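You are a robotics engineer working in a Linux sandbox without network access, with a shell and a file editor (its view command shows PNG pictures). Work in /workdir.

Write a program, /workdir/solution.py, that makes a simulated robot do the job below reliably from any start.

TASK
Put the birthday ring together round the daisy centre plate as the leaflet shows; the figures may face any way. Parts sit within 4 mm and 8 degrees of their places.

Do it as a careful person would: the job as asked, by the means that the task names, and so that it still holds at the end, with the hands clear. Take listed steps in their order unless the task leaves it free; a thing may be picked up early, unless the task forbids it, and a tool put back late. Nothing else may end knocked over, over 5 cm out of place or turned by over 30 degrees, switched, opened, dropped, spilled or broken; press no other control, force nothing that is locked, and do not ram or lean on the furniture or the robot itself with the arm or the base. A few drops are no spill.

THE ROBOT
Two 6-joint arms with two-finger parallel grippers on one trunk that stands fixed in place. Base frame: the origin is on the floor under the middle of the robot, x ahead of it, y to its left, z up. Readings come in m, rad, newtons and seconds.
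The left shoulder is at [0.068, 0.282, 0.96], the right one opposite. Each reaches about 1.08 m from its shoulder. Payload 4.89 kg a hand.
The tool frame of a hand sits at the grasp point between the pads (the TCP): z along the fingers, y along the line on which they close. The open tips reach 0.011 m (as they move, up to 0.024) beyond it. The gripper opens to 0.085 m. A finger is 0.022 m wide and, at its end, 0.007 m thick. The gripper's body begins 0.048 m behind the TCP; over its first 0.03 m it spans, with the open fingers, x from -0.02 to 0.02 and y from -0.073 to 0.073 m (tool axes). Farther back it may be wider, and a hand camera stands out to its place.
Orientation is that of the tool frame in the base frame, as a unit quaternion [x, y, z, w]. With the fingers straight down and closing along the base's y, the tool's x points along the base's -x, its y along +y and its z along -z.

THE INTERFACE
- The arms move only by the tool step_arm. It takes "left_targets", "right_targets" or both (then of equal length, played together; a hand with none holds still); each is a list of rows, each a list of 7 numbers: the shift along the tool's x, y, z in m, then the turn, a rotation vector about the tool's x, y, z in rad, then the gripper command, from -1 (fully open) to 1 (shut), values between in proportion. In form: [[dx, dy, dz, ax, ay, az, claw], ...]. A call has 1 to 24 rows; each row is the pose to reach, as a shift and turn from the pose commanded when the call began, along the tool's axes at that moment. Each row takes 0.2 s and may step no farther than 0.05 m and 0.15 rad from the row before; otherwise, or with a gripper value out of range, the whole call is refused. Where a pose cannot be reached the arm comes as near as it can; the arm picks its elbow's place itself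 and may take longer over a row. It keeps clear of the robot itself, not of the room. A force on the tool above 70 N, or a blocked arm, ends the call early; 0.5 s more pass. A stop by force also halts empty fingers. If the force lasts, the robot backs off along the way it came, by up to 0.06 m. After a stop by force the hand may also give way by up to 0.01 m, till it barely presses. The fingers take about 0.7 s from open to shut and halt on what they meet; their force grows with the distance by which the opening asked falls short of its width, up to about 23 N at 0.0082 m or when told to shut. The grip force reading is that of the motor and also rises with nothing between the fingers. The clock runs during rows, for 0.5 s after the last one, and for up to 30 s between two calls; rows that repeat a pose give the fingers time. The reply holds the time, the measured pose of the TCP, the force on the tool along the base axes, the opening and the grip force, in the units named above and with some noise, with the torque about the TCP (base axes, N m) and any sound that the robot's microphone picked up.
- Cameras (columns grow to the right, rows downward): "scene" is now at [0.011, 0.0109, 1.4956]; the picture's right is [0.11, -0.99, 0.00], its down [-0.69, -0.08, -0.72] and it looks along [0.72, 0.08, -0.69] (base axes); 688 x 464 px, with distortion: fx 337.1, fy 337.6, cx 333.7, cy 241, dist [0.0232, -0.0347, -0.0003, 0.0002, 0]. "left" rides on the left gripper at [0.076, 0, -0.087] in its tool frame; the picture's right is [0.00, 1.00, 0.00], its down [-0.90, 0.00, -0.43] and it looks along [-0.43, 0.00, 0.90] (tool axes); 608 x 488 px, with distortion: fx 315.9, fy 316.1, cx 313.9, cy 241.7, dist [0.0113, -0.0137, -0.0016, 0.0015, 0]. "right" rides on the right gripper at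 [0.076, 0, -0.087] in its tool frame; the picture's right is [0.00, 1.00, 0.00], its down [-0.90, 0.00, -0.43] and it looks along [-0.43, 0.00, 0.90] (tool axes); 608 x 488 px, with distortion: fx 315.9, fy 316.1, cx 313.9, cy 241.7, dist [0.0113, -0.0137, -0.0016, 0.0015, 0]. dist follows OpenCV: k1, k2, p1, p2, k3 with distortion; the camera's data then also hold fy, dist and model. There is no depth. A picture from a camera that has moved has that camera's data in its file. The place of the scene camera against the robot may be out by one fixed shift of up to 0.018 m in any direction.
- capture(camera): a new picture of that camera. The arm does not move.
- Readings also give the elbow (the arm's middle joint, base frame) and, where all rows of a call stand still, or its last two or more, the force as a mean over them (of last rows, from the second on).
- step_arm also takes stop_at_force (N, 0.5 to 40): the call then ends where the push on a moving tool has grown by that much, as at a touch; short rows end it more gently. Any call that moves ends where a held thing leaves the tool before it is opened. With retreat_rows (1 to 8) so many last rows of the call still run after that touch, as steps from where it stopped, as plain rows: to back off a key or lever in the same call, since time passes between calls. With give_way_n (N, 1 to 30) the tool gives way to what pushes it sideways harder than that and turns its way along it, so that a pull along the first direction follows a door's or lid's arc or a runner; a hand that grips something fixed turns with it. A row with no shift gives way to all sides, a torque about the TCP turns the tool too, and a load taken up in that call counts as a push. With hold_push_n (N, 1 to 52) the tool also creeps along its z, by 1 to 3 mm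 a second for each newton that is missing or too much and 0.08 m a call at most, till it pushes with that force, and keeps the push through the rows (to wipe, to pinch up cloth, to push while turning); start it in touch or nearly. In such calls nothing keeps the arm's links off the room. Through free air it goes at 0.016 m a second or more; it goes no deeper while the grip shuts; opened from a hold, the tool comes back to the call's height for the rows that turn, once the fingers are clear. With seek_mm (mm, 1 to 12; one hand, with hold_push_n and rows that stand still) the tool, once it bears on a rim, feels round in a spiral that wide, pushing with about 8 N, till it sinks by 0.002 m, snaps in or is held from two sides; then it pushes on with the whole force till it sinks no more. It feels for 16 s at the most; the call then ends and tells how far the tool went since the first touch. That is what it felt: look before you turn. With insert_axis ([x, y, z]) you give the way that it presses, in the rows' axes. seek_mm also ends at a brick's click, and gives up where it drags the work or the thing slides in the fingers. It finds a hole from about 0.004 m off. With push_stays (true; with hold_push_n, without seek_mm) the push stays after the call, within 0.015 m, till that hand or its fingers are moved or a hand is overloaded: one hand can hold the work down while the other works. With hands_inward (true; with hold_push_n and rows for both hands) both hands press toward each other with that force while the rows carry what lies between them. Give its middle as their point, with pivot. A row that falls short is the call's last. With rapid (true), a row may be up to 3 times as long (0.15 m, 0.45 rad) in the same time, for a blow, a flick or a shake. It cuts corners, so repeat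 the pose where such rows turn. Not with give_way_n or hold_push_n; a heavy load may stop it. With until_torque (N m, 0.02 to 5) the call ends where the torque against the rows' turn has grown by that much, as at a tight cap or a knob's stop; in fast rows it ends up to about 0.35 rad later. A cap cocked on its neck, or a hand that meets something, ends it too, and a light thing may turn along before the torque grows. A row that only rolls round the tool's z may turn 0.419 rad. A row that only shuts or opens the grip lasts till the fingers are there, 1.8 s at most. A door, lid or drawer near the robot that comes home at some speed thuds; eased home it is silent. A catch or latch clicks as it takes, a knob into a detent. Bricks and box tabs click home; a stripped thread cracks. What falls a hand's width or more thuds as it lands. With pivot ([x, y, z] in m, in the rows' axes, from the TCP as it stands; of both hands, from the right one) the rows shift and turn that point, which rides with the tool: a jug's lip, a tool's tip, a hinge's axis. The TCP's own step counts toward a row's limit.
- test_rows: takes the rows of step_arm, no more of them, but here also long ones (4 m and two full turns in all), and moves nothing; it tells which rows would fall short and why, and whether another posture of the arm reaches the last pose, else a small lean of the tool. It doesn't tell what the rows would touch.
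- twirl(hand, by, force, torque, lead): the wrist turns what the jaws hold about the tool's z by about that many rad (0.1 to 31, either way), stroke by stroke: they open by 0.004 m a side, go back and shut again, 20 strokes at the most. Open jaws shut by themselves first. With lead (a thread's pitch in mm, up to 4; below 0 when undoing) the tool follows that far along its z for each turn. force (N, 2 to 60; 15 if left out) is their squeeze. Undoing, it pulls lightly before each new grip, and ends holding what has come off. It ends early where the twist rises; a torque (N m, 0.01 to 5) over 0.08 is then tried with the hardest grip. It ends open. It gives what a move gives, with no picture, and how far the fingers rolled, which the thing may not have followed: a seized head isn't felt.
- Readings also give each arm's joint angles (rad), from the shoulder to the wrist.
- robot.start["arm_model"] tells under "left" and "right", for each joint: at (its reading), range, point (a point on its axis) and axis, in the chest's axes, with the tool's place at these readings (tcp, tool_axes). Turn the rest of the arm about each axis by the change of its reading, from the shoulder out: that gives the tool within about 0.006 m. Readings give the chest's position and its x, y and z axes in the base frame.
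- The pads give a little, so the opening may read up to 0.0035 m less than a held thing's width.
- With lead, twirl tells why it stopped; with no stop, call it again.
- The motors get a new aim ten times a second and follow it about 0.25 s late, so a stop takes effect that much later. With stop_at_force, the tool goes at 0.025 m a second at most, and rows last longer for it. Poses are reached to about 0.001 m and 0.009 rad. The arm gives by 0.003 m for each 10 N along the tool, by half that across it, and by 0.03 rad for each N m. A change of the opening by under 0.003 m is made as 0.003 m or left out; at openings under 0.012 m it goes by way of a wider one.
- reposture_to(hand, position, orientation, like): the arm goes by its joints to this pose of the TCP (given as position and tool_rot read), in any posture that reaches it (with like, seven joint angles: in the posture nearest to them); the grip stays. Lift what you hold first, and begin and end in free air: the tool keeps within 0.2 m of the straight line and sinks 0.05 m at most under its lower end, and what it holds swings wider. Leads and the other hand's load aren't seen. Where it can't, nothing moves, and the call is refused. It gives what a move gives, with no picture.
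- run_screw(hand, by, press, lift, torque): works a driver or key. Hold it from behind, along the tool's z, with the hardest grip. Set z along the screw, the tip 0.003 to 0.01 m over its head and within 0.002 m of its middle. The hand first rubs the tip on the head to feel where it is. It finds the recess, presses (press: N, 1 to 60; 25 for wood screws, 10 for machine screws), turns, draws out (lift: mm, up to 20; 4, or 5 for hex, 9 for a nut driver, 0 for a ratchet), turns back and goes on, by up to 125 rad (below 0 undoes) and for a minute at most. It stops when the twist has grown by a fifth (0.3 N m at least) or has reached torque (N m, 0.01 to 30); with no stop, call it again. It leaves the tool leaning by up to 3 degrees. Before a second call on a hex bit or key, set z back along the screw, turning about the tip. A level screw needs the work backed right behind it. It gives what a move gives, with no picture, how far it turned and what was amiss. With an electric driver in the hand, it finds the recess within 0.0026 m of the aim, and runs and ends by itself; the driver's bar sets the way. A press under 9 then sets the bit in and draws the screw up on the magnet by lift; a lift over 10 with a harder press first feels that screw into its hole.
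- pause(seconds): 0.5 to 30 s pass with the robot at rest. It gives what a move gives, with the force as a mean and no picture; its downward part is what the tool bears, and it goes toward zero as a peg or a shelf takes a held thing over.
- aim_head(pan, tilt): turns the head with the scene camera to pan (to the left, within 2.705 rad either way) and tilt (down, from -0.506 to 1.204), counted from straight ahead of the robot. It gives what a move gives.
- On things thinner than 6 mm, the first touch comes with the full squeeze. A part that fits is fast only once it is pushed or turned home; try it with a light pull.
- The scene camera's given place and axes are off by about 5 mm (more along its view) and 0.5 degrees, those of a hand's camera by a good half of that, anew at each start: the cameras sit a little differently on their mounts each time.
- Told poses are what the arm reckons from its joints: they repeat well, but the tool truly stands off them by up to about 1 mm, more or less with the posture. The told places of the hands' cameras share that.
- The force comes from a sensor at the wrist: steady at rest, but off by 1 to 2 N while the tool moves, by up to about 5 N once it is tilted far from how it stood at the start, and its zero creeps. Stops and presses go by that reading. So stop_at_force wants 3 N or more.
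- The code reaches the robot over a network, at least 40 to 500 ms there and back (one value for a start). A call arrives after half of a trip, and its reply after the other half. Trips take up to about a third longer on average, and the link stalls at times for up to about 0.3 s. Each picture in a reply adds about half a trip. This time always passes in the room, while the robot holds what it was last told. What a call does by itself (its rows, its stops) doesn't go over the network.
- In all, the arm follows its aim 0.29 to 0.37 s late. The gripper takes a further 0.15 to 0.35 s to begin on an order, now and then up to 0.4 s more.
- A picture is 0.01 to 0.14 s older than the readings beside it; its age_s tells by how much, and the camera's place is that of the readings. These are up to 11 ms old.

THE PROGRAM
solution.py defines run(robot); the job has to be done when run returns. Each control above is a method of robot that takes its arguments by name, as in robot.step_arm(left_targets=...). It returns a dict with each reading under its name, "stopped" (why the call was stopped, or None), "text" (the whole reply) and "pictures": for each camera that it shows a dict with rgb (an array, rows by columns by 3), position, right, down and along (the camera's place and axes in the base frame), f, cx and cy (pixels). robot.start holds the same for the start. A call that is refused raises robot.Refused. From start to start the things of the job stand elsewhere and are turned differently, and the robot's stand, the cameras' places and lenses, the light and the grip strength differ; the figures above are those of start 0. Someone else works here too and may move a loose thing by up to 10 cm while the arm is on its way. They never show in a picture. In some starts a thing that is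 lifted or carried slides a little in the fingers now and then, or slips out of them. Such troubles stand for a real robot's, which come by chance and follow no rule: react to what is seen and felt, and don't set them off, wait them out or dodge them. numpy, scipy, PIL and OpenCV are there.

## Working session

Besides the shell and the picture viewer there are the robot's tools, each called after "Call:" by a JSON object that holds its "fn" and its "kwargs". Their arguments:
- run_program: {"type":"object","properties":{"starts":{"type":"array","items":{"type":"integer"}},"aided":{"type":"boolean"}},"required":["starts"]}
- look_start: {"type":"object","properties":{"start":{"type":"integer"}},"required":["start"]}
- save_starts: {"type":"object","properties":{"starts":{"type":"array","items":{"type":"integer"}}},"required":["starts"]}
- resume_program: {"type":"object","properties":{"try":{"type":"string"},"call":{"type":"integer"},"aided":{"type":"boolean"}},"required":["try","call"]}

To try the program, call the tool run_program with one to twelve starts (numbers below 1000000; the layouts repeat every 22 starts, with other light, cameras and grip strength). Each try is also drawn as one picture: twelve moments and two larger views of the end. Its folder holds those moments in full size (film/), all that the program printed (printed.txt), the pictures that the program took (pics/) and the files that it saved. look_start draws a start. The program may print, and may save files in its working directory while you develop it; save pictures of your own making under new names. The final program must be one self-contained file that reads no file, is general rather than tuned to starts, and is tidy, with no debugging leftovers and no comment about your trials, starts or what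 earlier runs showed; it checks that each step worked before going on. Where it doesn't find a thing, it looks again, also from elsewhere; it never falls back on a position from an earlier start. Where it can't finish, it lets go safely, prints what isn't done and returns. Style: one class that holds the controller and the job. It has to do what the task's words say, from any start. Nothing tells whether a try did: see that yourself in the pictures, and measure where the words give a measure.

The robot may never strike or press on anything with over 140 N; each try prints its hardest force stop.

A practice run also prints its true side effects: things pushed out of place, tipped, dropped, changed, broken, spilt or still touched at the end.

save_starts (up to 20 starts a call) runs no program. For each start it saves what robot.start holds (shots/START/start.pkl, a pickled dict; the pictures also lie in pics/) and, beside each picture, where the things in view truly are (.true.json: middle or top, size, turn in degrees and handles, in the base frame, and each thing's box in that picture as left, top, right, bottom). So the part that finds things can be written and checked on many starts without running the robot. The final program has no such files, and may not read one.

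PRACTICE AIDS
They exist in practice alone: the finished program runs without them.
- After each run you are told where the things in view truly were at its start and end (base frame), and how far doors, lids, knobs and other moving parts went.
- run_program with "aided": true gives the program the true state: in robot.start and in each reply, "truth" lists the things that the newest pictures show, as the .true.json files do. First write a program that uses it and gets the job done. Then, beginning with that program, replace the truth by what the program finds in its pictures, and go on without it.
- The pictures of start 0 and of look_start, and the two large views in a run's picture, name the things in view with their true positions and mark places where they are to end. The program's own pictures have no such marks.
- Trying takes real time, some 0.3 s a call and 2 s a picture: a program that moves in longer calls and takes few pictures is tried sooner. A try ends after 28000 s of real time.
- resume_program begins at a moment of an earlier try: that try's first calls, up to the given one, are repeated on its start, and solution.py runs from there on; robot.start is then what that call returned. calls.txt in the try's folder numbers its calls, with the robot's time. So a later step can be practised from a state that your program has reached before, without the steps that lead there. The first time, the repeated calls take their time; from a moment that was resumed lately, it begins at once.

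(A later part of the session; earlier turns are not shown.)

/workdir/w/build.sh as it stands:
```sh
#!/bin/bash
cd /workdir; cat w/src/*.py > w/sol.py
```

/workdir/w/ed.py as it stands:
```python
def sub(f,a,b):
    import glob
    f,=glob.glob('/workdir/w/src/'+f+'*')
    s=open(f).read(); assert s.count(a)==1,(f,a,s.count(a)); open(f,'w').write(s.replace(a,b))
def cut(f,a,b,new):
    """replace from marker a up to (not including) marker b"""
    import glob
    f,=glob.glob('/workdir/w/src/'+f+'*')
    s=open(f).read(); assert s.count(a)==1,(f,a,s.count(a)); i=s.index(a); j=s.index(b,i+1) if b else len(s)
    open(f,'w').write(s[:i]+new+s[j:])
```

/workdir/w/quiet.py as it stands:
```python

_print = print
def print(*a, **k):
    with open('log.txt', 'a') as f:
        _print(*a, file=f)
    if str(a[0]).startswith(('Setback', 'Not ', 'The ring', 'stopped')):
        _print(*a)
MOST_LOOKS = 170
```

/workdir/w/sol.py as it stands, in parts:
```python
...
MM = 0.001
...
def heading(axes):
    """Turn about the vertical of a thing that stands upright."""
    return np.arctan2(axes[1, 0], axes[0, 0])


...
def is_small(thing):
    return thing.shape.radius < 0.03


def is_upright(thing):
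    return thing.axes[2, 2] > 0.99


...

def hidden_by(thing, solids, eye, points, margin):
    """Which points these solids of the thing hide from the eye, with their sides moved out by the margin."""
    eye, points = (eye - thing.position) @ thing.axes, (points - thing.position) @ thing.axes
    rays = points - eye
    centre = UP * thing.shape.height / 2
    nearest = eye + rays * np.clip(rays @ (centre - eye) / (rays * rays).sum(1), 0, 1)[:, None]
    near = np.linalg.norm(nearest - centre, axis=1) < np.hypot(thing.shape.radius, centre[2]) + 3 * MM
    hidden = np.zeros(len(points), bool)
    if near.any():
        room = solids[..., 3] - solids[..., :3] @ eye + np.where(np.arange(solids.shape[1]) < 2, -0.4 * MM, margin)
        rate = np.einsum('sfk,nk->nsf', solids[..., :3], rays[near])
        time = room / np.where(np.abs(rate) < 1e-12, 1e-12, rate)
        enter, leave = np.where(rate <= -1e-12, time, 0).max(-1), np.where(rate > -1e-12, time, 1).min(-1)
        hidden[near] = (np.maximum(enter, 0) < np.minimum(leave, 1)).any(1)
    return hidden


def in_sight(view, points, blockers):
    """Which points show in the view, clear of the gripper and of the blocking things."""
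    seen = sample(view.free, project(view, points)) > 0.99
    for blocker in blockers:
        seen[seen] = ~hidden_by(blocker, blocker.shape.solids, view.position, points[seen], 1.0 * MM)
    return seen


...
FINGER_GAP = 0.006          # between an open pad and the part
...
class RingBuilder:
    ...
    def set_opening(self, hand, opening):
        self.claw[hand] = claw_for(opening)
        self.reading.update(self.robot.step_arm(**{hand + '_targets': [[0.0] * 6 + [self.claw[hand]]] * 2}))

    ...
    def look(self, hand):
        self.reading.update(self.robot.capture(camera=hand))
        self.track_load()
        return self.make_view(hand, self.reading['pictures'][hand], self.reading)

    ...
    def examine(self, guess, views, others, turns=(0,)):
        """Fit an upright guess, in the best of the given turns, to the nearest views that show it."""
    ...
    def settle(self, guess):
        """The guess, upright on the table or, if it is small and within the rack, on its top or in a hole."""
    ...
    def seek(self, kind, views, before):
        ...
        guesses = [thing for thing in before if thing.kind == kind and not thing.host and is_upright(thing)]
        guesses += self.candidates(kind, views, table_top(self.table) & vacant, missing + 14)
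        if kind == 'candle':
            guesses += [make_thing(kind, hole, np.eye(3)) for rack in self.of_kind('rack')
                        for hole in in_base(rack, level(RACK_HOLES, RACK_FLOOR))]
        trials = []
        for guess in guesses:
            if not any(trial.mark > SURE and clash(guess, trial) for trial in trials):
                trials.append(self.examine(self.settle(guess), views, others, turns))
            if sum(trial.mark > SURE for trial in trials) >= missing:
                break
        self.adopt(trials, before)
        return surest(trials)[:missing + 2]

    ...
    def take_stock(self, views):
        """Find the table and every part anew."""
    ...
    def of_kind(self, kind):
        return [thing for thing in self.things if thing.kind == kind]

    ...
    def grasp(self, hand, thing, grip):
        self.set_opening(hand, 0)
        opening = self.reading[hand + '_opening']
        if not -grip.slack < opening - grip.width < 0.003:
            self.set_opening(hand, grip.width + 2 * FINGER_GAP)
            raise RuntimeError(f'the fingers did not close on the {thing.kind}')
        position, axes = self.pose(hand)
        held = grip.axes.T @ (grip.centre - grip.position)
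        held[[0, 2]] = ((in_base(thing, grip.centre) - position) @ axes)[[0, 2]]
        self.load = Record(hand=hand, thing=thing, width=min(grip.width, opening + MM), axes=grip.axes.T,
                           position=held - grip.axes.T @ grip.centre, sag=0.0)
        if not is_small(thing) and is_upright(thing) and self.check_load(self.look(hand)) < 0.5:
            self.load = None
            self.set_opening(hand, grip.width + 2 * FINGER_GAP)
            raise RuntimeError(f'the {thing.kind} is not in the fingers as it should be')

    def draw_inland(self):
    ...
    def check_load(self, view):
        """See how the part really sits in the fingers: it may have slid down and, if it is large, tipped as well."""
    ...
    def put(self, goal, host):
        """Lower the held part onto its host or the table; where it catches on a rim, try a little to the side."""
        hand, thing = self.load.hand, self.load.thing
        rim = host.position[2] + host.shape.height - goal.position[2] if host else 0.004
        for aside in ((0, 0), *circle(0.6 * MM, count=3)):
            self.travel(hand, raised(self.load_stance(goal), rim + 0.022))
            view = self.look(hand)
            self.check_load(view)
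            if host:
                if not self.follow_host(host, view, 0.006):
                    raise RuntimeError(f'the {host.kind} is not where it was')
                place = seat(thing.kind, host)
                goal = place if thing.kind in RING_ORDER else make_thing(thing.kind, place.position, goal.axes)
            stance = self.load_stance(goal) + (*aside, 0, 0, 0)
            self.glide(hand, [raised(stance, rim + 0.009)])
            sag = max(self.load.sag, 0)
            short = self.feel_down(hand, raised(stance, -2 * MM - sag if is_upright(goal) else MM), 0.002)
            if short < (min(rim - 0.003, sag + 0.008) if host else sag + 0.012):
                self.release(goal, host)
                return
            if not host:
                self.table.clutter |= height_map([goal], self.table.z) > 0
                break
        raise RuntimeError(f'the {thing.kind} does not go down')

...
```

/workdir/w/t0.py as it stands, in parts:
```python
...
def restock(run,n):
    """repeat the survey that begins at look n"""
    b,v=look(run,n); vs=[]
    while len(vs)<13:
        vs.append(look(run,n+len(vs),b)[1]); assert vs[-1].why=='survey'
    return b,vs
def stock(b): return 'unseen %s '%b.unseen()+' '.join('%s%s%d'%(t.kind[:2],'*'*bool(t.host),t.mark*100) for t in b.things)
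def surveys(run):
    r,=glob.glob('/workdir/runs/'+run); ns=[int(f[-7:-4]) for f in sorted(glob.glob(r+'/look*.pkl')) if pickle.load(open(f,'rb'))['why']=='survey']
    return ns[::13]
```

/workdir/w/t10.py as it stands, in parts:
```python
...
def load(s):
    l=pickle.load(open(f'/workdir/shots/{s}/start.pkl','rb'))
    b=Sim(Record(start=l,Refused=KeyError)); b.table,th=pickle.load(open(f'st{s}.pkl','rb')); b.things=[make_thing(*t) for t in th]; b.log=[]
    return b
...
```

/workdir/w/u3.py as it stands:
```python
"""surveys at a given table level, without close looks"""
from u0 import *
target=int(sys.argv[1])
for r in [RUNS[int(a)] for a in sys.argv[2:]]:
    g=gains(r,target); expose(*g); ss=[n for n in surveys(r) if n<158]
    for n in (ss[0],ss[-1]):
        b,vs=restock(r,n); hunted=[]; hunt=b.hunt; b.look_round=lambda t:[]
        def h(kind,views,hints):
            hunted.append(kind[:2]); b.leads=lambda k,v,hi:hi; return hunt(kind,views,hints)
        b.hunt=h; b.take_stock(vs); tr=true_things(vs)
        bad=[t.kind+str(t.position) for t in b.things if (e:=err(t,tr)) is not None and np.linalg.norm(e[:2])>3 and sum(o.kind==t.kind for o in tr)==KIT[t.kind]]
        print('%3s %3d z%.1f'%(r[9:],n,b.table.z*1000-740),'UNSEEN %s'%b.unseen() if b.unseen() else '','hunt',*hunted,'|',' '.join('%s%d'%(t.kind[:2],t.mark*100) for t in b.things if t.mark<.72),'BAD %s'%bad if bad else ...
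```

```bash
cd /workdir/w; cat > r7.py <<'E'
from t0 import *
r='032_start226'; n=surveys(r)[1]; b,vs=restock(r,n); pl=b.of_kind('plate')[0]
print(n,[(t.kind,round(t.position[2]*1000,1)) for t in b.things[:6]],b.table.z)
others=[t for t in b.things if t is not pl]
for a in np.arange(4)*np.pi/8:
    t=b.examine(b.settle(pl),vs,others,(a,)); print(np.degrees(a),t.mark,t.position*1000,np.degrees(heading(t.axes)))
b.hunt=lambda *a:False; b.take_stock(vs); print(stock(b))
E
python r7.py; python - <<'E'
from ed import *
sub('30','''def hidden_by(thing, solids, eye, points, margin):
    """Which points these solids of the thing hide from the eye, with their sides moved out by the margin."""''','''def hidden_by(thing, solids, eye, points, margin, inset=0.4 * MM):
    """Which points these solids of the thing hide from the eye; sides go out by the margin and caps in by the inset."""''')
sub('30','''np.where(np.arange(solids.shape[1]) < 2, -0.4 * MM, margin)''','''np.where(np.arange(solids.shape[1]) < 2, -inset, margin)''')
sub('30','''view.position, points[seen], 1.0 * MM)''','''view.position, points[seen], MM, 2 * MM)''')
E
./build.sh; python r7.py
```

```text
73 [('rack', np.float64(741.3)), ('plate', np.float64(739.7)), ('yellow', np.float64(739.9)), ('orange', np.float64(740.1)), ('blue', np.float64(740.4)), ('green', np.float64(739.7))] 0.739857722455297
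0.0 0.9027091716988387 [832.83  77.2  739.13] 6.3542809375198654
22.5 0.3844639715232467 [832.72  77.02 739.32] 29.37882023756893
45.0 0.9036483808581486 [832.82  77.19 739.12] 51.36379137326724
67.5 0.37655999817335073 [832.73  77.13 739.35] 66.8406011101795
unseen ['holder', 'fir', 'heart', 'ladybird', 'daisy', 'candle'] ra87 pl90 ye94 or85 bl89 gr88
73 [('rack', np.float64(741.3)), ('plate', np.float64(739.7)), ('yellow', np.float64(739.9)), ('orange', np.float64(740.1)), ('blue', np.float64(740.4)), ('green', np.float64(739.7))] 0.739857722455297
0.0 0.9024877784849147 [832.8   77.16 739.15] 6.520765021576274
22.5 0.35629931904632056 [832.75  77.08 739.23] 28.893961708559676
45.0 0.7450298488500819 [832.83  77.19 739.11] 51.382932382640966
67.5 0.3570774798399577 [832.76  77.08 739.37] 73.74826909964115
unseen [] ra87 pl90 ye*89 or*82 bl*86 gr*85 ho*88 ho*85 ho*89 ho*93 fi*65 he*84 la*72 da*81 ca*86 ca*85 ca*87 ca*78
```

```bash
cd /workdir/w; python - <<'E'
from ed import *
sub('30','''    """Which points these solids of the thing hide from the eye; sides go out by the margin and caps in by the inset."""''','''    """Which points these solids of the thing hide from the eye, with sides out by the margin, caps in by the inset."""''')
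sub('60','''self.examine(self.settle(guess), views, others, turns))''','''self.examine(self.settle(guess), views, others, (0,) if guess.mark else turns))''')
sub('70','''                           position=held - grip.axes.T @ grip.centre, sag=0.0)
        if not is_small(thing) and is_upright(thing) and self.check_load(self.look(hand)) < 0.5:
            self.load = None
            self.set_opening(hand, grip.width + 2 * FINGER_GAP)
            raise RuntimeError(f'the {thing.kind} is not in the fingers as it should be')
''','''                           position=held - grip.axes.T @ grip.centre, sag=0.0, mark=0.0)
        if not is_small(thing) and is_upright(thing):
            self.load.mark = self.check_load(self.look(hand))
            if self.load.mark < 0.5:
                self.load = None
                self.set_opening(hand, grip.width + 2 * FINGER_GAP)
                raise RuntimeError(f'the {thing.kind} is not in the fingers as it should be')
''')
sub('70','''            self.check_load(view)
            if host:
''','''            if self.check_load(view) < 0.65 * self.load.mark and host:
                raise RuntimeError(f'the {thing.kind} has shifted too far in the fingers')
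            if host:
''')
E
./build.sh; awk 'length>120' sol.py; sed -i "s/^RUNS=.*/RUNS=['028_start%d'%s for s in (58,110,109,132,118,157,117,142)]+['032_start%d'%s for s in (223,224,226,230,229,46)]+['029_start%d'%s for s in (58,56)]/" u0.py; export OMP_NUM_THREADS=1 OPENBLAS_NUM_THREADS=1; python u3.py 0 0 1 2 3 4 5 6 7 > /tmp/o1 2>&1 & python u3.py 0 8 9 10 11 12 13 14 15 > /tmp/o2 2>&1; wait; cat /tmp/o1 /tmp/o2
```

```text
 58   1 z0.3  hunt he | da70  cl 8057 0.60 0.50 2
 58 144 z0.3  hunt | fi62 la60  cl 8043 0.60 0.50 2
110   1 z0.2  hunt |   cl 9033 0.60 0.50 2
110  73 z0.2  hunt |   cl 8782 0.60 0.50 2
109   1 z0.8  hunt |   cl 8837 0.60 0.50 2
109  73 z0.8  hunt | fi70 ca71  cl 8809 0.60 0.50 2
132   1 z1.4  hunt |   cl 9176 0.60 0.50 2
132 114 z1.4  hunt | fi67  cl 8872 0.60 0.50 2
118   1 z-0.6  hunt |   cl 8477 0.60 0.50 2
118  99 z-0.6  hunt |   cl 4753 0.60 0.50 2
157   1 z0.1  hunt |   cl 9909 0.60 0.50 2
157  85 z0.1  hunt |   cl 10277 0.60 0.50 2
117   1 z0.6  hunt |   cl 11730 0.60 0.55 2
117  69 z0.6  hunt | la69 da70  cl 11995 0.60 0.55 2
142   1 z-0.0  hunt |   cl 13389 0.60 0.60 2
142  85 z-0.0  hunt |   cl 13925 0.60 0.60 2
223   1 z0.9  hunt |   cl 10313 0.60 0.50 2
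223 108 z0.9  hunt | fi66  cl 8766 0.60 0.50 2
224   1 z-1.0  hunt |   cl 9680 0.60 0.50 2
224  88 z-1.0  hunt | fi64  cl 9781 0.60 0.50 2
226   1 z-0.1  hunt |   cl 8979 0.60 0.50 2
226  73 z-0.1  hunt | fi65  cl 9008 0.60 0.50 2
230   1 z0.2  hunt | fi71  cl 12062 0.60 0.60 2
230  85 z0.2  hunt | fi67  cl 12715 0.60 0.60 2
229   1 z-0.1  hunt |   cl 8996 0.60 0.50 2
229  71 z-0.1  hunt |   cl 8943 0.60 0.50 2
 46   1 z0.3  hunt |   cl 9735 0.60 0.50 2
 46 107 z0.3  hunt | gr67 fi68 la69  cl 7077 0.60 0.50 2
 58   1 z0.1  hunt | da70  cl 8072 0.60 0.50 2
 58  75 z0.1  hunt | fi60 la69 da68  cl 8102 0.60 0.50 2
 56   1 z0.3  hunt |   cl 9002 0.60 0.50 2
 56  88 z0.3  hunt | fi69  cl 8971 0.60 0.50 2
```

```bash
cd /workdir/w; cp sol.py plain_v3.py; cat sol.py dbg.py quiet.py > ../solution.py
```

```text
(no output)
```

Call:
{"fn": "run_program", "kwargs": {"starts": [231,232,233,234,235,236,237,238,239,240,241], "aided": true}}

```text
start 231: the program ran to its end; ended at 929 s after 484 calls; force stops 0; side effects: none; picture: runs/033_start231/film.png
truly, at the start (base frame, m): daisy centre plate middle [0.843, 0.124, 0.75], turned 90.0 degrees; green ring piece middle [0.864, 0.309, 0.75], turned 3.0 degrees; brass candle holder middle [0.943, -0.209, 0.752], turned -67.0 degrees; cream candle middle [0.857, -0.016, 0.779], turned -90.0 degrees; heart figure middle [0.726, 0.177, 0.764], turned -168.0 degrees; yellow ring piece middle [0.663, 0.398, 0.75], turned 3.0 degrees; brass candle holder middle [0.783, 0.288, 0.752], turned -173.0 degrees; cream candle middle [0.857, -0.069, 0.779], turned -90.0 degrees; daisy figure middle [0.683, -0.127, 0.767], turned -66.0 degrees; orange ring piece middle [0.963, 0.368, 0.75], turned 2.0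 degrees; brass candle holder middle [0.65, -0.003, 0.752], turned -35.0 degrees; cream candle middle [0.857, -0.122, 0.779], turned -90.0 degrees; ladybird figure middle [0.973, 0.058, 0.77], turned -165.0 degrees; blue ring piece middle [0.768, 0.406, 0.75], turned -5.0 degrees; brass candle holder middle [0.916, -0.154, 0.752], turned -93.0 degrees; cream candle middle [0.857, -0.175, 0.779], turned -90.0 degrees
truly, at the end (base frame, m): daisy centre plate middle [0.842, 0.136, 0.75], turned 90.0 degrees; green ring piece middle [0.761, 0.137, 0.75], turned -180.0 degrees; brass candle holder middle [0.806, 0.053, 0.759], turned -39.0 degrees; cream candle middle [0.926, 0.102, 0.787], turned -84.0 degrees; heart figure middle [0.759, 0.102, 0.771], turned 165.0 degrees; yellow ring piece middle [0.841, 0.055, 0.75], turned -90.0 degrees; brass candle holder middle [0.759, 0.171, 0.759], turned 141.0 degrees; cream candle middle [0.876, 0.219, 0.787], turned -74.0 degrees; daisy figure middle [0.875, 0.053, 0.774], turned -15.0 degrees; orange ring piece middle [0.923, 0.136, 0.75], turned 0.0 degrees; brass candle holder middle [0.925, 0.102, 0.759], turned -40.0 degrees; cream candle middle [0.806, 0.054, 0.787], turned -68.0 degrees; ladybird figure middle [0.925, 0.17, 0.777], turned 180.0 degrees; blue ring piece middle [0.842, 0.217, 0.75], turned 90.0 degrees; brass candle holder middle [0.876, 0.219, 0.759], turned -32.0 degrees; cream candle middle [0.759, 0.172, 0.787], turned -49.0 degrees
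Setback: the heart slipped out of the fingers
Setback: the orange slipped out of the fingers
Setback: the holder is not where it was
The ring is complete.

start 232: the program ran to its end; ended at 839 s after 397 calls; force stops 0; side effects: none; picture: runs/033_start232/film.png
truly, at the start (base frame, m): daisy centre plate middle [0.87, 0.132, 0.75], turned 39.0 degrees; green ring piece middle [0.85, 0.345, 0.75], turned 0.0 degrees; brass candle holder middle [0.685, 0.059, 0.752], turned -152.0 degrees; cream candle middle [0.857, -0.066, 0.779], turned -90.0 degrees; heart figure middle [1.006, -0.147, 0.764], turned 82.0 degrees; yellow ring piece middle [0.676, 0.347, 0.75], turned -2.0 degrees; brass candle holder middle [0.957, -0.295, 0.752], turned -46.0 degrees; cream candle middle [0.857, -0.119, 0.779], turned -90.0 degrees; daisy figure middle [0.641, -0.112, 0.767], turned 49.0 degrees; orange ring piece middle [0.963, 0.355, 0.75], turned -9.0 degrees; brass candle holder middle [0.681, -0.061, 0.752], turned 76.0 degrees; cream candle middle [0.857, -0.172, 0.779], turned -90.0 degrees; ladybird figure middle [0.699, 0.206, 0.77], turned 22.0 degrees; blue ring piece middle [0.764, 0.345, 0.75], turned 0.0 degrees; brass candle holder middle [0.623, 0.036, 0.752], turned -83.0 degrees; cream candle middle [0.857, -0.225, 0.779], turned -90.0 degrees
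truly, at the end (base frame, m): daisy centre plate middle [0.87, 0.131, 0.75], turned 39.0 degrees; green ring piece middle [0.807, 0.08, 0.75], turned -142.0 degrees; brass candle holder middle [0.844, 0.218, 0.759], turned -125.0 degrees; cream candle middle [0.956, 0.155, 0.787], turned -81.0 degrees; heart figure middle [0.826, 0.052, 0.771], turned 165.0 degrees; yellow ring piece middle [0.92, 0.068, 0.75], turned -51.0 degrees; brass candle holder middle [0.784, 0.106, 0.759], turned -24.0 degrees; cream candle middle [0.843, 0.218, 0.787], turned -65.0 degrees; daisy figure middle [0.949, 0.088, 0.774], turned -15.0 degrees; orange ring piece middle [0.933, 0.181, 0.75], turned 39.0 degrees; brass candle holder middle [0.956, 0.155, 0.759], turned 98.0 degrees; cream candle middle [0.783, 0.106, 0.787], turned -72.0 degrees; ladybird figure middle [0.913, 0.209, 0.777], turned 0.0 degrees; blue ring piece middle [0.819, 0.194, 0.75], turned 129.0 degrees; brass candle holder middle [0.895, 0.045, 0.759], turned -69.0 degrees; cream candle middle [0.895, 0.045, 0.787], turned -77.0 degrees
Setback: the ladybird did not stay where it was put
The ring is complete.

start 233: the program ran to its end; ended at 705 s after 366 calls; force stops 0; side effects: none; picture: runs/033_start233/film.png
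truly, at the start (base frame, m): daisy centre plate middle [0.792, 0.167, 0.75], turned -136.0 degrees; green ring piece middle [0.85, 0.395, 0.75], turned 0.0 degrees; brass candle holder middle [0.947, 0.124, 0.752], turned 38.0 degrees; cream candle middle [0.902, -0.073, 0.779], turned -104.0 degrees; heart figure middle [0.678, -0.038, 0.764], turned 5.0 degrees; yellow ring piece middle [0.67, 0.382, 0.75], turned 3.0 degrees; brass candle holder middle [0.648, 0.125, 0.752], turned 8.0 degrees; cream candle middle [0.89, -0.125, 0.779], turned -104.0 degrees; daisy figure middle [0.942, 0.033, 0.767], turned -79.0 degrees; orange ring piece middle [0.938, 0.414, 0.75], turned 1.0 degrees; brass candle holder middle [0.678, -0.242, 0.752], turned -69.0 degrees; cream candle middle [0.877, -0.176, 0.779], turned -104.0 degrees; ladybird figure middle [0.947, 0.28, 0.77], turned -74.0 degrees; blue ring piece middle [0.764, 0.395, 0.75], turned 0.0 degrees; brass candle holder middle [0.651, 0.008, 0.752], turned -40.0 degrees; cream candle middle [0.864, -0.227, 0.779], turned -104.0 degrees
truly, at the end (base frame, m): daisy centre plate middle [0.793, 0.166, 0.75], turned -136.0 degrees; green ring piece middle [0.85, 0.108, 0.75], turned -46.0 degrees; brass candle holder middle [0.71, 0.133, 0.759], turned 38.0 degrees; cream candle middle [0.876, 0.199, 0.787], turned -72.0 degrees; heart figure middle [0.876, 0.131, 0.771], turned -15.0 degrees; yellow ring piece middle [0.851, 0.222, 0.75], turned 44.0 degrees; brass candle holder middle [0.761, 0.25, 0.759], turned 38.0 degrees; cream candle middle [0.827, 0.082, 0.787], turned -88.0 degrees; daisy figure middle [0.829, 0.249, 0.774], turned 0.0 degrees; orange ring piece middle [0.737, 0.225, 0.75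], turned 134.0 degrees; brass candle holder middle [0.876, 0.199, 0.759], turned -23.0 degrees; cream candle middle [0.709, 0.133, 0.787], turned -93.0 degrees; ladybird figure middle [0.71, 0.203, 0.777], turned 0.0 degrees; blue ring piece middle [0.736, 0.11, 0.75], turned -136.0 degrees; brass candle holder middle [0.827, 0.082, 0.759], turned 2.0 degrees; cream candle middle [0.761, 0.25, 0.787], turned -59.0 degrees
The ring is complete.

start 234: the program ran to its end; ended at 1167 s after 523 calls; force stops 0; side effects: none; picture: runs/033_start234/film.png
truly, at the start (base frame, m): daisy centre plate middle [0.819, 0.167, 0.75], turned 0.0 degrees; green ring piece middle [0.85, 0.345, 0.75], turned 0.0 degrees; brass candle holder middle [0.948, 0.165, 0.752], turned -70.0 degrees; cream candle middle [0.863, -0.084, 0.779], turned -86.0 degrees; heart figure middle [0.651, -0.024, 0.764], turned 67.0 degrees; yellow ring piece middle [0.677, 0.339, 0.75], turned 2.0 degrees; brass candle holder middle [0.634, -0.284, 0.752], turned -107.0 degrees; cream candle middle [0.867, -0.137, 0.779], turned -86.0 degrees; daisy figure middle [0.982, -0.049, 0.767], turned -66.0 degrees; orange ring piece middle [0.958, 0.338, 0.75], turned 0.0 degrees; brass candle holder middle [0.702, -0.008, 0.752], turned -73.0 degrees; cream candle middle [0.871, -0.19, 0.779], turned -86.0 degrees; ladybird figure middle [0.908, 0.028, 0.77], turned -101.0 degrees; blue ring piece middle [0.764, 0.345, 0.75], turned 0.0 degrees; brass candle holder middle [0.662, -0.108, 0.752], turned 111.0 degrees; cream candle middle [0.875, -0.243, 0.779], turned -86.0 degrees
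truly, at the end (base frame, m): daisy centre plate middle [0.819, 0.166, 0.75], turned 0.0 degrees; green ring piece middle [0.738, 0.166, 0.75], turned 180.0 degrees; brass candle holder middle [0.784, 0.084, 0.759], turned -68.0 degrees; cream candle middle [0.863, -0.084, 0.779], turned -86.0 degrees; heart figure middle [0.735, 0.131, 0.771], turned 30.0 degrees; yellow ring piece middle [0.819, 0.086, 0.75], turned -90.0 degrees; brass candle holder middle [0.902, 0.132, 0.759], turned -53.0 degrees; cream candle middle [0.867, -0.137, 0.779], turned -86.0 degrees; daisy figure middle [0.853, 0.084, 0.774], turned -15.0 degrees; orange ring piece middle [0.9, 0.166, 0.75], turned -1.0 degrees; brass candle holder middle [0.853, 0.25, 0.759], turned -43.0 degrees; cream candle middle [0.871, -0.19, 0.779], turned -86.0 degrees; ladybird figure middle [0.908, 0.028, 0.77], turned -101.0 degrees; blue ring piece middle [0.819, 0.247, 0.75], turned 90.0 degrees; brass candle holder middle [0.736, 0.2, 0.759], turned 141.0 degrees; cream candle middle [0.875, -0.243, 0.779], turned -86.0 degrees
Setback: the fir is not where it was
Setback: the fir is not where it was
Setback: the fir is not where it was
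Setback: the fir is not where it was
Setback: the fir is not where it was
Setback: the fir is not where it was
stopped for study

start 235: the program ran to its end; ended at 877 s after 459 calls; force stops 0; side effects: none; picture: runs/033_start235/film.png
truly, at the start (base frame, m): daisy centre plate middle [0.859, 0.183, 0.75], turned 2.0 degrees; green ring piece middle [0.897, 0.467, 0.75], turned 4.0 degrees; brass candle holder middle [0.711, 0.304, 0.752], turned -66.0 degrees; cream candle middle [0.857, 0.034, 0.779], turned -90.0 degrees; heart figure middle [0.949, 0.005, 0.764], turned 126.0 degrees; yellow ring piece middle [0.676, 0.448, 0.75], turned 1.0 degrees; brass candle holder middle [0.711, 0.095, 0.752], turned 32.0 degrees; cream candle middle [0.857, -0.019, 0.779], turned -90.0 degrees; daisy figure middle [0.676, -0.14, 0.767], turned -160.0 degrees; orange ring piece middle [1.034, 0.467, 0.75], turned -19.0 degrees; brass candle holder middle [0.737, -0.125, 0.756], turned 13.0 degrees; cream candle middle [0.857, -0.072, 0.779], turned -90.0 degrees; ladybird figure middle [0.704, -0.014, 0.77], turned -50.0 degrees; blue ring piece middle [0.78, 0.427, 0.75], turned 1.0 degrees; brass candle holder middle [0.729, 0.251, 0.752], turned 59.0 degrees; cream candle middle [0.857, -0.125, 0.779], turned -90.0 degrees
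truly, at the end (base frame, m): daisy centre plate middle [0.859, 0.182, 0.75], turned 2.0 degrees; green ring piece middle [0.778, 0.18, 0.75], turned -178.0 degrees; brass candle holder middle [0.828, 0.097, 0.759], turned -95.0 degrees; cream candle middle [0.944, 0.151, 0.787], turned -93.0 degrees; heart figure middle [0.777, 0.145, 0.771], turned 165.0 degrees; yellow ring piece middle [0.862, 0.102, 0.75], turned -87.0 degrees; brass candle holder middle [0.944, 0.151, 0.759], turned 63.0 degrees; cream candle middle [0.776, 0.214, 0.787], turned -63.0 degrees; daisy figure middle [0.896, 0.101, 0.774], turned 165.0 degrees; orange ring piece middle [0.939, 0.185, 0.75], turned 3.0 degrees; brass candle holder middle [0.775, 0.214, 0.759], turned 8.0 degrees; cream candle middle [0.827, 0.097, 0.787], turned -79.0 degrees; ladybird figure middle [0.94, 0.22, 0.777], turned 0.0 degrees; blue ring piece middle [0.856, 0.263, 0.75], turned 92.0 degrees; brass candle holder middle [0.89, 0.267, 0.759], turned 69.0 degrees; cream candle middle [0.89, 0.267, 0.787], turned -58.0 degrees
Setback: the holder is not where it was
The ring is complete.

start 236: the program ran to its end; ended at 680 s after 366 calls; force stops 0; side effects: none; picture: runs/033_start236/film.png
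truly, at the start (base frame, m): daisy centre plate middle [0.81, 0.116, 0.75], turned -90.0 degrees; green ring piece middle [0.856, 0.338, 0.75], turned 3.0 degrees; brass candle holder middle [0.694, 0.032, 0.752], turned 122.0 degrees; cream candle middle [0.855, -0.069, 0.779], turned -90.0 degrees; heart figure middle [0.971, 0.056, 0.764], turned -1.0 degrees; yellow ring piece middle [0.638, 0.369, 0.75], turned 151.0 degrees; brass candle holder middle [0.923, -0.175, 0.752], turned 114.0 degrees; cream candle middle [0.855, -0.122, 0.779], turned -90.0 degrees; daisy figure middle [0.642, -0.073, 0.767], turned 16.0 degrees; orange ring piece middle [0.958, 0.304, 0.75], turned 177.0 degrees; brass candle holder middle [0.885, -0.003, 0.752], turned -130.0 degrees; cream candle middle [0.856, -0.175, 0.779], turned -90.0 degrees; ladybird figure middle [0.64, -0.119, 0.77], turned -38.0 degrees; blue ring piece middle [0.758, 0.34, 0.75], turned 1.0 degrees; brass candle holder middle [0.979, -0.11, 0.752], turned 61.0 degrees; cream candle middle [0.856, -0.228, 0.779], turned -90.0 degrees
truly, at the end (base frame, m): daisy centre plate middle [0.81, 0.114, 0.75], turned -90.0 degrees; green ring piece middle [0.811, 0.033, 0.75], turned -90.0 degrees; brass candle holder middle [0.894, 0.08, 0.759], turned 92.0 degrees; cream candle middle [0.844, 0.198, 0.787], turned -72.0 degrees; heart figure middle [0.845, 0.031, 0.771], turned -15.0 degrees; yellow ring piece middle [0.891, 0.114, 0.75], turned 0.0 degrees; brass candle holder middle [0.726, 0.149, 0.759], turned 127.0 degrees; cream candle middle [0.894, 0.08, 0.787], turned -71.0 degrees; daisy figure middle [0.894, 0.148, 0.774], turned -15.0 degrees; orange ring piece middle [0.81, 0.195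, 0.75], turned 90.0 degrees; brass candle holder middle [0.844, 0.198, 0.759], turned -68.0 degrees; cream candle middle [0.726, 0.149, 0.787], turned -65.0 degrees; ladybird figure middle [0.775, 0.197, 0.777], turned 0.0 degrees; blue ring piece middle [0.728, 0.114, 0.75], turned -180.0 degrees; brass candle holder middle [0.777, 0.031, 0.759], turned 50.0 degrees; cream candle middle [0.777, 0.031, 0.787], turned -69.0 degrees
Setback: the blue slipped out of the fingers
The ring is complete.

start 237: the program ran to its end; ended at 846 s after 391 calls; force stops 0; side effects: none; picture: runs/033_start237/film.png
truly, at the start (base frame, m): daisy centre plate middle [0.688, 0.1, 0.75], turned 152.0 degrees; green ring piece middle [0.752, 0.332, 0.75], turned 171.0 degrees; brass candle holder middle [0.923, -0.024, 0.752], turned 147.0 degrees; cream candle middle [0.856, -0.094, 0.779], turned -92.0 degrees; heart figure middle [0.959, -0.237, 0.764], turned -78.0 degrees; yellow ring piece middle [0.645, 0.392, 0.75], turned -178.0 degrees; brass candle holder middle [0.662, -0.072, 0.752], turned -19.0 degrees; cream candle middle [0.855, -0.147, 0.779], turned -92.0 degrees; daisy figure middle [0.948, -0.19, 0.767], turned 9.0 degrees; orange ring piece middle [0.949, 0.357, 0.75], turned -39.0 degrees; brass candle holder middle [0.654, -0.237, 0.752], turned -179.0 degrees; cream candle middle [0.853, -0.2, 0.779], turned -92.0 degrees; ladybird figure middle [0.881, 0.052, 0.77], turned 39.0 degrees; blue ring piece middle [0.901, 0.137, 0.75], turned -83.0 degrees; brass candle holder middle [0.67, -0.185, 0.752], turned -78.0 degrees; cream candle middle [0.852, -0.253, 0.779], turned -92.0 degrees
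truly, at the end (base frame, m): daisy centre plate middle [0.717, 0.1, 0.75], turned 152.0 degrees; green ring piece middle [0.646, 0.138, 0.75], turned 151.0 degrees; brass candle holder middle [0.661, 0.169, 0.759], turned 142.0 degrees; cream candle middle [0.661, 0.169, 0.787], turned -71.0 degrees; heart figure middle [0.628, 0.108, 0.771], turned 29.0 degrees; yellow ring piece middle [0.679, 0.028, 0.75], turned -117.0 degrees; brass candle holder middle [0.647, 0.042, 0.759], turned -4.0 degrees; cream candle middle [0.775, 0.03, 0.787], turned -68.0 degrees; daisy figure middle [0.709, 0.01, 0.774], turned 30.0 degrees; orange ring piece middle [0.789, 0.062, 0.75], turned -28.0 degrees; brass candle holder middle [0.775, 0.03, 0.759], turned -150.0 degrees; cream candle middle [0.647, 0.042, 0.787], turned -74.0 degrees; ladybird figure middle [0.808, 0.092, 0.777], turned -15.0 degrees; blue ring piece middle [0.755, 0.172, 0.75], turned 62.0 degrees; brass candle holder middle [0.787, 0.158, 0.759], turned -83.0 degrees; cream candle middle [0.787, 0.158, 0.787], turned -65.0 degrees
truly, parts that move: door lever turns from 0 (shut) to 40 (open) degrees: -0 at the start, -0 to -0 on the way, -0 at the end; door turns from 0 (shut) to 100 (open) degrees: 0 at the start, 0 to 0 on the way, 0 at the end
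Setback: the holder is not where it was
The ring is complete.

start 238: the program ran to its end; ended at 728 s after 391 calls; force stops 0; side effects: none; picture: runs/033_start238/film.png
truly, at the start (base frame, m): daisy centre plate middle [0.916, 0.112, 0.75], turned 84.0 degrees; green ring piece middle [0.85, 0.345, 0.75], turned 0.0 degrees; brass candle holder middle [0.645, 0.194, 0.752], turned -10.0 degrees; cream candle middle [0.883, -0.101, 0.779], turned -81.0 degrees; heart figure middle [0.793, 0.189, 0.764], turned -170.0 degrees; yellow ring piece middle [0.672, 0.35, 0.75], turned 3.0 degrees; brass candle holder middle [0.691, -0.139, 0.752], turned -73.0 degrees; cream candle middle [0.892, -0.154, 0.779], turned -81.0 degrees; daisy figure middle [0.721, -0.013, 0.767], turned -1.0 degrees; orange ring piece middle [0.976, 0.339, 0.75], turned -32.0 degrees; brass candle holder middle [0.716, 0.19, 0.752], turned -113.0 degrees; cream candle middle [0.9, -0.206, 0.779], turned -81.0 degrees; ladybird figure middle [0.633, 0.055, 0.77], turned 179.0 degrees; blue ring piece middle [0.763, 0.373, 0.75], turned 2.0 degrees; brass candle holder middle [0.659, -0.255, 0.752], turned -116.0 degrees; cream candle middle [0.908, -0.258, 0.779], turned -81.0 degrees
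truly, at the end (base frame, m): daisy centre plate middle [0.894, 0.112, 0.75], turned 85.0 degrees; green ring piece middle [0.902, 0.192, 0.75], turned 85.0 degrees; brass candle holder middle [0.816, 0.154, 0.759], turned -41.0 degrees; cream candle middle [0.973, 0.069, 0.787], turned -65.0 degrees; heart figure middle [0.867, 0.198, 0.771], turned 180.0 degrees; yellow ring piece middle [0.814, 0.12, 0.75], turned 174.0 degrees; brass candle holder middle [0.973, 0.07, 0.759], turned -70.0 degrees; cream candle middle [0.937, 0.192, 0.787], turned -40.0 degrees; daisy figure middle [0.809, 0.085, 0.774], turned -15.0 degrees; orange ring piece middle [0.887, 0.031, 0.75], turned -95.0 degrees; brass candle holder middle [0.852, 0.032, 0.759], turned -116.0 degrees; cream candle middle [0.852, 0.032, 0.787], turned -63.0 degrees; ladybird figure middle [0.921, 0.026, 0.777], turned 150.0 degrees; blue ring piece middle [0.974, 0.104, 0.75], turned -5.0 degrees; brass candle holder middle [0.937, 0.192, 0.759], turned -67.0 degrees; cream candle middle [0.816, 0.154, 0.787], turned -50.0 degrees
Setback: the blue slipped out of the fingers
The ring is complete.

start 239: the program ran to its end; ended at 772 s after 356 calls; force stops 0; side effects: none; picture: runs/033_start239/film.png
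truly, at the start (base frame, m): daisy centre plate middle [0.777, 0.161, 0.75], turned -85.0 degrees; green ring piece middle [0.851, 0.419, 0.75], turned 1.0 degrees; brass candle holder middle [0.652, 0.183, 0.752], turned -118.0 degrees; cream candle middle [0.759, 0.014, 0.779], turned -88.0 degrees; heart figure middle [0.897, -0.199, 0.764], turned -74.0 degrees; yellow ring piece middle [0.651, 0.415, 0.75], turned 1.0 degrees; brass candle holder middle [0.955, 0.046, 0.752], turned -91.0 degrees; cream candle middle [0.761, -0.039, 0.779], turned -88.0 degrees; daisy figure middle [0.89, 0.024, 0.767], turned -167.0 degrees; orange ring piece middle [0.956, 0.386, 0.75], turned 177.0 degrees; brass candle holder middle [0.827, 0.007, 0.752], turned 174.0 degrees; cream candle middle [0.762, -0.092, 0.779], turned -88.0 degrees; ladybird figure middle [0.797, -0.089, 0.77], turned 80.0 degrees; blue ring piece middle [0.757, 0.368, 0.75], turned -7.0 degrees; brass candle holder middle [0.746, -0.22, 0.752], turned 168.0 degrees; cream candle middle [0.764, -0.145, 0.779], turned -88.0 degrees
truly, at the end (base frame, m): daisy centre plate middle [0.778, 0.16, 0.75], turned -85.0 degrees; green ring piece middle [0.697, 0.153, 0.75], turned -175.0 degrees; brass candle holder middle [0.863, 0.134, 0.759], turned -129.0 degrees; cream candle middle [0.806, 0.247, 0.787], turned -62.0 degrees; heart figure middle [0.698, 0.119, 0.771], turned 30.0 degrees; yellow ring piece middle [0.785, 0.08, 0.75], turned -85.0 degrees; brass candle holder middle [0.692, 0.188, 0.759], turned -81.0 degrees; cream candle middle [0.692, 0.188, 0.787], turned -83.0 degrees; daisy figure middle [0.819, 0.081, 0.774], turned -150.0 degrees; orange ring piece middle [0.858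, 0.168, 0.75], turned 5.0 degrees; brass candle holder middle [0.751, 0.075, 0.759], turned 161.0 degrees; cream candle middle [0.862, 0.134, 0.787], turned -73.0 degrees; ladybird figure middle [0.857, 0.202, 0.777], turned -1.0 degrees; blue ring piece middle [0.771, 0.241, 0.75], turned 95.0 degrees; brass candle holder middle [0.806, 0.246, 0.759], turned -160.0 degrees; cream candle middle [0.751, 0.075, 0.787], turned -72.0 degrees
The ring is complete.

start 240: the program ran to its end; ended at 888 s after 430 calls; force stops 0; side effects: none; picture: runs/033_start240/film.png
truly, at the start (base frame, m): daisy centre plate middle [0.822, 0.137, 0.75], turned 93.0 degrees; green ring piece middle [0.865, 0.379, 0.75], turned -2.0 degrees; brass candle holder middle [0.688, -0.004, 0.752], turned -100.0 degrees; cream candle middle [0.857, -0.066, 0.779], turned -90.0 degrees; heart figure middle [0.786, -0.303, 0.764], turned 49.0 degrees; yellow ring piece middle [0.666, 0.301, 0.75], turned 5.0 degrees; brass candle holder middle [0.686, 0.158, 0.752], turned -108.0 degrees; cream candle middle [0.857, -0.119, 0.779], turned -90.0 degrees; daisy figure middle [0.929, -0.187, 0.767], turned 45.0 degrees; orange ring piece middle [1.005, 0.396, 0.75], turned -74.0 degrees; brass candle holder middle [0.883, 0.002, 0.752], turned -101.0 degrees; cream candle middle [0.857, -0.172, 0.779], turned -90.0 degrees; ladybird figure middle [0.969, 0.054, 0.77], turned -29.0 degrees; blue ring piece middle [0.764, 0.345, 0.75], turned 0.0 degrees; brass candle holder middle [0.874, -0.357, 0.752], turned -16.0 degrees; cream candle middle [0.857, -0.225, 0.779], turned -90.0 degrees
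truly, at the end (base frame, m): daisy centre plate middle [0.823, 0.136, 0.75], turned 93.0 degrees; green ring piece middle [0.742, 0.132, 0.75], turned -178.0 degrees; brass candle holder middle [0.908, 0.105, 0.759], turned -52.0 degrees; cream candle middle [0.853, 0.221, 0.787], turned -69.0 degrees; heart figure middle [0.741, 0.097, 0.771], turned 29.0 degrees; yellow ring piece middle [0.827, 0.056, 0.75], turned -87.0 degrees; brass candle holder middle [0.738, 0.167, 0.759], turned -139.0 degrees; cream candle middle [0.908, 0.105, 0.787], turned -84.0 degrees; daisy figure middle [0.861, 0.055, 0.774], turned 15.0 degrees; orange ring piece middle [0.903, 0.14, 0.75], turned 3.0 degrees; brass candle holder middle [0.853, 0.221, 0.759], turned -53.0 degrees; cream candle middle [0.793, 0.052, 0.787], turned -62.0 degrees; ladybird figure middle [0.904, 0.174, 0.777], turned 0.0 degrees; blue ring piece middle [0.819, 0.216, 0.75], turned 93.0 degrees; brass candle holder middle [0.793, 0.052, 0.759], turned 23.0 degrees; cream candle middle [0.739, 0.167, 0.787], turned -68.0 degrees
Setback: the orange cannot be reached
Setback: the orange cannot be reached
Setback: the orange cannot be reached
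The ring is complete.

start 241: the program ran to its end; ended at 998 s after 518 calls; force stops 0; side effects: none; picture: runs/033_start241/film.png
truly, at the start (base frame, m): daisy centre plate middle [0.898, 0.121, 0.75], turned -79.0 degrees; green ring piece middle [0.85, 0.345, 0.75], turned 0.0 degrees; brass candle holder middle [0.757, 0.094, 0.752], turned 23.0 degrees; cream candle middle [0.857, -0.066, 0.779], turned -90.0 degrees; heart figure middle [0.798, -0.28, 0.764], turned 36.0 degrees; yellow ring piece middle [0.679, 0.354, 0.75], turned 0.0 degrees; brass candle holder middle [0.921, -0.01, 0.752], turned -145.0 degrees; cream candle middle [0.857, -0.119, 0.779], turned -90.0 degrees; daisy figure middle [0.698, 0.13, 0.767], turned -51.0 degrees; orange ring piece middle [0.958, 0.35, 0.75], turned -17.0 degrees; brass candle holder middle [0.709, 0.018, 0.752], turned 85.0 degrees; cream candle middle [0.857, -0.172, 0.779], turned -90.0 degrees; ladybird figure middle [0.647, -0.043, 0.77], turned 131.0 degrees; blue ring piece middle [0.764, 0.345, 0.75], turned 0.0 degrees; brass candle holder middle [0.959, -0.149, 0.752], turned 74.0 degrees; cream candle middle [0.857, -0.225, 0.779], turned -90.0 degrees
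truly, at the end (base frame, m): daisy centre plate middle [0.899, 0.121, 0.75], turned -79.0 degrees; green ring piece middle [0.82, 0.106, 0.75], turned -170.0 degrees; cream candle middle [0.987, 0.103, 0.787], turned -83.0 degrees; heart figure middle [0.823, 0.072, 0.771], turned 29.0 degrees; yellow ring piece middle [0.913, 0.042, 0.75], turned -80.0 degrees; brass candle holder middle [0.918, 0.209, 0.759], turned -56.0 degrees; cream candle middle [0.918, 0.209, 0.787], turned -57.0 degrees; daisy figure middle [0.947, 0.046, 0.774], turned -15.0 degrees; orange ring piece middle [0.978, 0.136, 0.75], turned 11.0 degrees; brass candle holder middle [0.88, 0.033, 0.759], turned 86.0 degrees; cream candle middle [0.812, 0.14, 0.787], turned -75.0 degrees; ladybird figure middle [0.974, 0.17, 0.777], turned 165.0 degrees; blue ring piece middle [0.884, 0.2, 0.75], turned 101.0 degrees; brass candle holder middle [0.812, 0.14, 0.759], turned 97.0 degrees; cream candle middle [0.88, 0.034, 0.787], turned -60.0 degrees; fir figure middle [0.85, 0.195, 0.778], turned 50.0 degrees
Setback: the yellow slipped out of the fingers
Setback: the holder slipped out of the fingers
The ring is complete.
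```

```bash
cd /workdir/runs/033_start234; grep -E "MOVE fir|stock|close|confirm fir|TRUE" log.txt | cut -c1-170 | head -16; cd ../033_start240; echo == 240; grep -E "MOVE|stock|close|Setback|TRUE" log.txt | cut -c1-150 | head -16; cd ../033_start232; echo == 232; grep -B6 "did not stay" log.txt | cut -c1-150
```

```text
 101.7   #17 close candle 4 0.65 -> 0.77 [ 871.1 -189.9  781.1] [ 102.     0.2 -107.2] err [ 0.1  0.1 -0.2  0. ] tilt 0
 149.4   #21 close candle 4 0.59 -> 0.61 [ 875.2 -242.8  787. ] [ 177.8    0.2 -172.9] err [0.2 0.2 5.7 0. ] tilt 0
 174.1   #25 close candle 4 0.51 -> 0.37 [ 749.5 -380.7  746.2] [ 90.   89.7 -21. ] err [-125.5 -139.9  -32.8    0. ] tilt 0
 174.1 stock z 0.7399 unseen [] ra85 pl90 ye92 or95 bl95 gr93 ho89 ho86 ho85 ho84 fi79 he71 la72 da71 ca79 ca78 ca76 ca61
 536.4 MOVE fir right to blue cost 2.9 [1039.7 -246.2] [785.4 250.1] [ 0.4 29. ] [30. 29.]
 547.2   #66 confirm fir False 0.48/129 moved [0. 0. 0.] err [ 0.7 -0.2  0.5  0. ] tilt 0
 548.9   #67 confirm fir False 0.50/126 moved [0. 0. 0.] err [ 0.7 -0.2  0.5  0. ] tilt 0
 647.1   #82 close candle 2 0.62 -> 0.48 [1012.6  130.6  764.5] [-136.7   53.6   -8.9] err [150.9 215.8 -15.9  -0. ] tilt 0
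 671.2   #86 close candle 4 0.61 -> 0.60 [ 875.1 -242.6  787.9] [ 122.6    0.4 -121.3] err [0.1 0.4 6.6 0. ] tilt 0
 671.2 stock z 0.7399 unseen [] ra86 pl95 ye*92 or*92 bl*87 gr*85 ho*82 ho*86 ho*91 ho*93 fi87 he*86 la81 da*83 ca79 ca69 ca67 ca60
 671.2 MOVE fir right to blue cost 2.9 [1039.3 -245.9] [785. 250.] [-0.8 29. ] [30. 29.]
 679.7   #87 confirm fir False 0.50/128 moved [0. 0. 0.] 
 681.4   #88 confirm fir False 0.50/126 moved [0. 0. 0.] 
 786.2   #105 close candle 4 0.63 -> 0.62 [ 875.  -242.6  789.4] [ 175.5    0.1 -172.6] err [0.  0.4 8.1 0. ] tilt 0
 797.9   #106 close candle 1 0.60 -> 0.49 [1036.   344.4  762.8] [114.9  57.9   8.8] err [173.8 426.7 -17.4  -0. ] tilt 0
 797.9 stock z 0.7399 unseen [] ra88 pl94 ye*92 or*90 bl*87 gr*86 ho*80 ho*89 ho*90 ho*92 fi83 he*85 la79 da*80 ca76 ca70 ca63 ca62
== 240
  58.4 stock z 0.7404 unseen [] ra86 pl87 ye90 or92 bl94 gr93 ho86 ho83 ho82 ho82 fi70 he82 la79 da82 ca86 ca84 ca75 ca73
  58.4 MOVE green left to plate cost 1.9 [874.1 377.2] [731.9 131.8] [57.6  0. ] [-117.3   -0. ]
 112.2 MOVE yellow left to plate cost 0.6 [675.  301.1] [826.3  45.9] [94.4  0. ] [2.8 0. ]
 147.8 MOVE blue left to plate cost 0.4 [773.1 343.7] [818.3 225.9] [-90.1  -8. ] [ 2.8 -8. ]
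Setback: the orange cannot be reached
 237.4 stock z 0.7404 unseen [] ra87 pl83 ye*88 or90 bl*83 gr*78 ho86 ho84 ho83 ho81 fi67 he92 la77 da87 ca89 ca83 ca77 ca73
Setback: the orange cannot be reached
 307.7 stock z 0.7404 unseen [] ra89 pl87 ye*83 or94 bl*85 gr*79 ho84 ho81 ho77 ho76 fi70 he91 la80 da83 ca82 ca80 ca77 ca74
Setback: the orange cannot be reached
 376.8 stock z 0.7404 unseen [] ra88 pl90 ye*87 or91 bl*86 gr*80 ho86 ho85 ho81 ho79 fi64 he89 la80 da82 ca90 ca83 ca82 ca77
 376.8 MOVE orange left to table cost 5.2 [1007.3  385.6] [888. 332.] [31.5 29. ] [ 1. 29.]
 417.7 MOVE orange left to plate cost 0.7 [887.9 331.9] [912.  140.1] [-15.1  -8. ] [92.9 -8. ]
 449.0 MOVE holder left to orange cost 0.3 [687.9  -5.3] [907.3 104.9] [-27.5   8. ] [15.  8.]
 483.8 MOVE holder left to green cost 0.1 [685.8 157.6] [737.9 165.8] [-16.1   0. ] [-45.   0.]
 515.9 MOVE holder left to blue cost 0.8 [882.7   1.5] [853.8 219.5] [-48.   8.] [-0.  8.]
 543.5 MOVE holder right to yellow cost 0.0 [ 873.2 -357.2] [792.9  51. ] [-8.8  0. ] [30.  0.]
== 232
 517.9   feel -0.3 [0.5 0.1]  [ 0.1 -0.7 -0.4]
 529.5   #56 load 0.8846153846153846 moved [-0.  -0.2 -0.1] [0. 0. 0.] err [ 0.2 -0.7  1.1  0.1] tilt 0 open 7.9
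 529.5   #56 confirm orange True 0.89/113 moved [0.2 0.1 0.2] err [-0.5 -0.6 -0.1 -0.3] tilt 0
 535.5   feel 3.5 [-0.2 -0.3] stop [ 0.  -1.  -0.4]
 539.1   #57 confirm orange True 0.89/123 moved [-0.1 -0.1 -0.1] err [-0.6 -0.8 -0.3 -0.2] tilt 0
 539.1   #57 confirm ladybird False 0.69/74 moved [0. 0. 0.] err [-0.2 -0.5 -0.6  0.1] tilt 0
Setback: the ladybird did not stay where it was put
```

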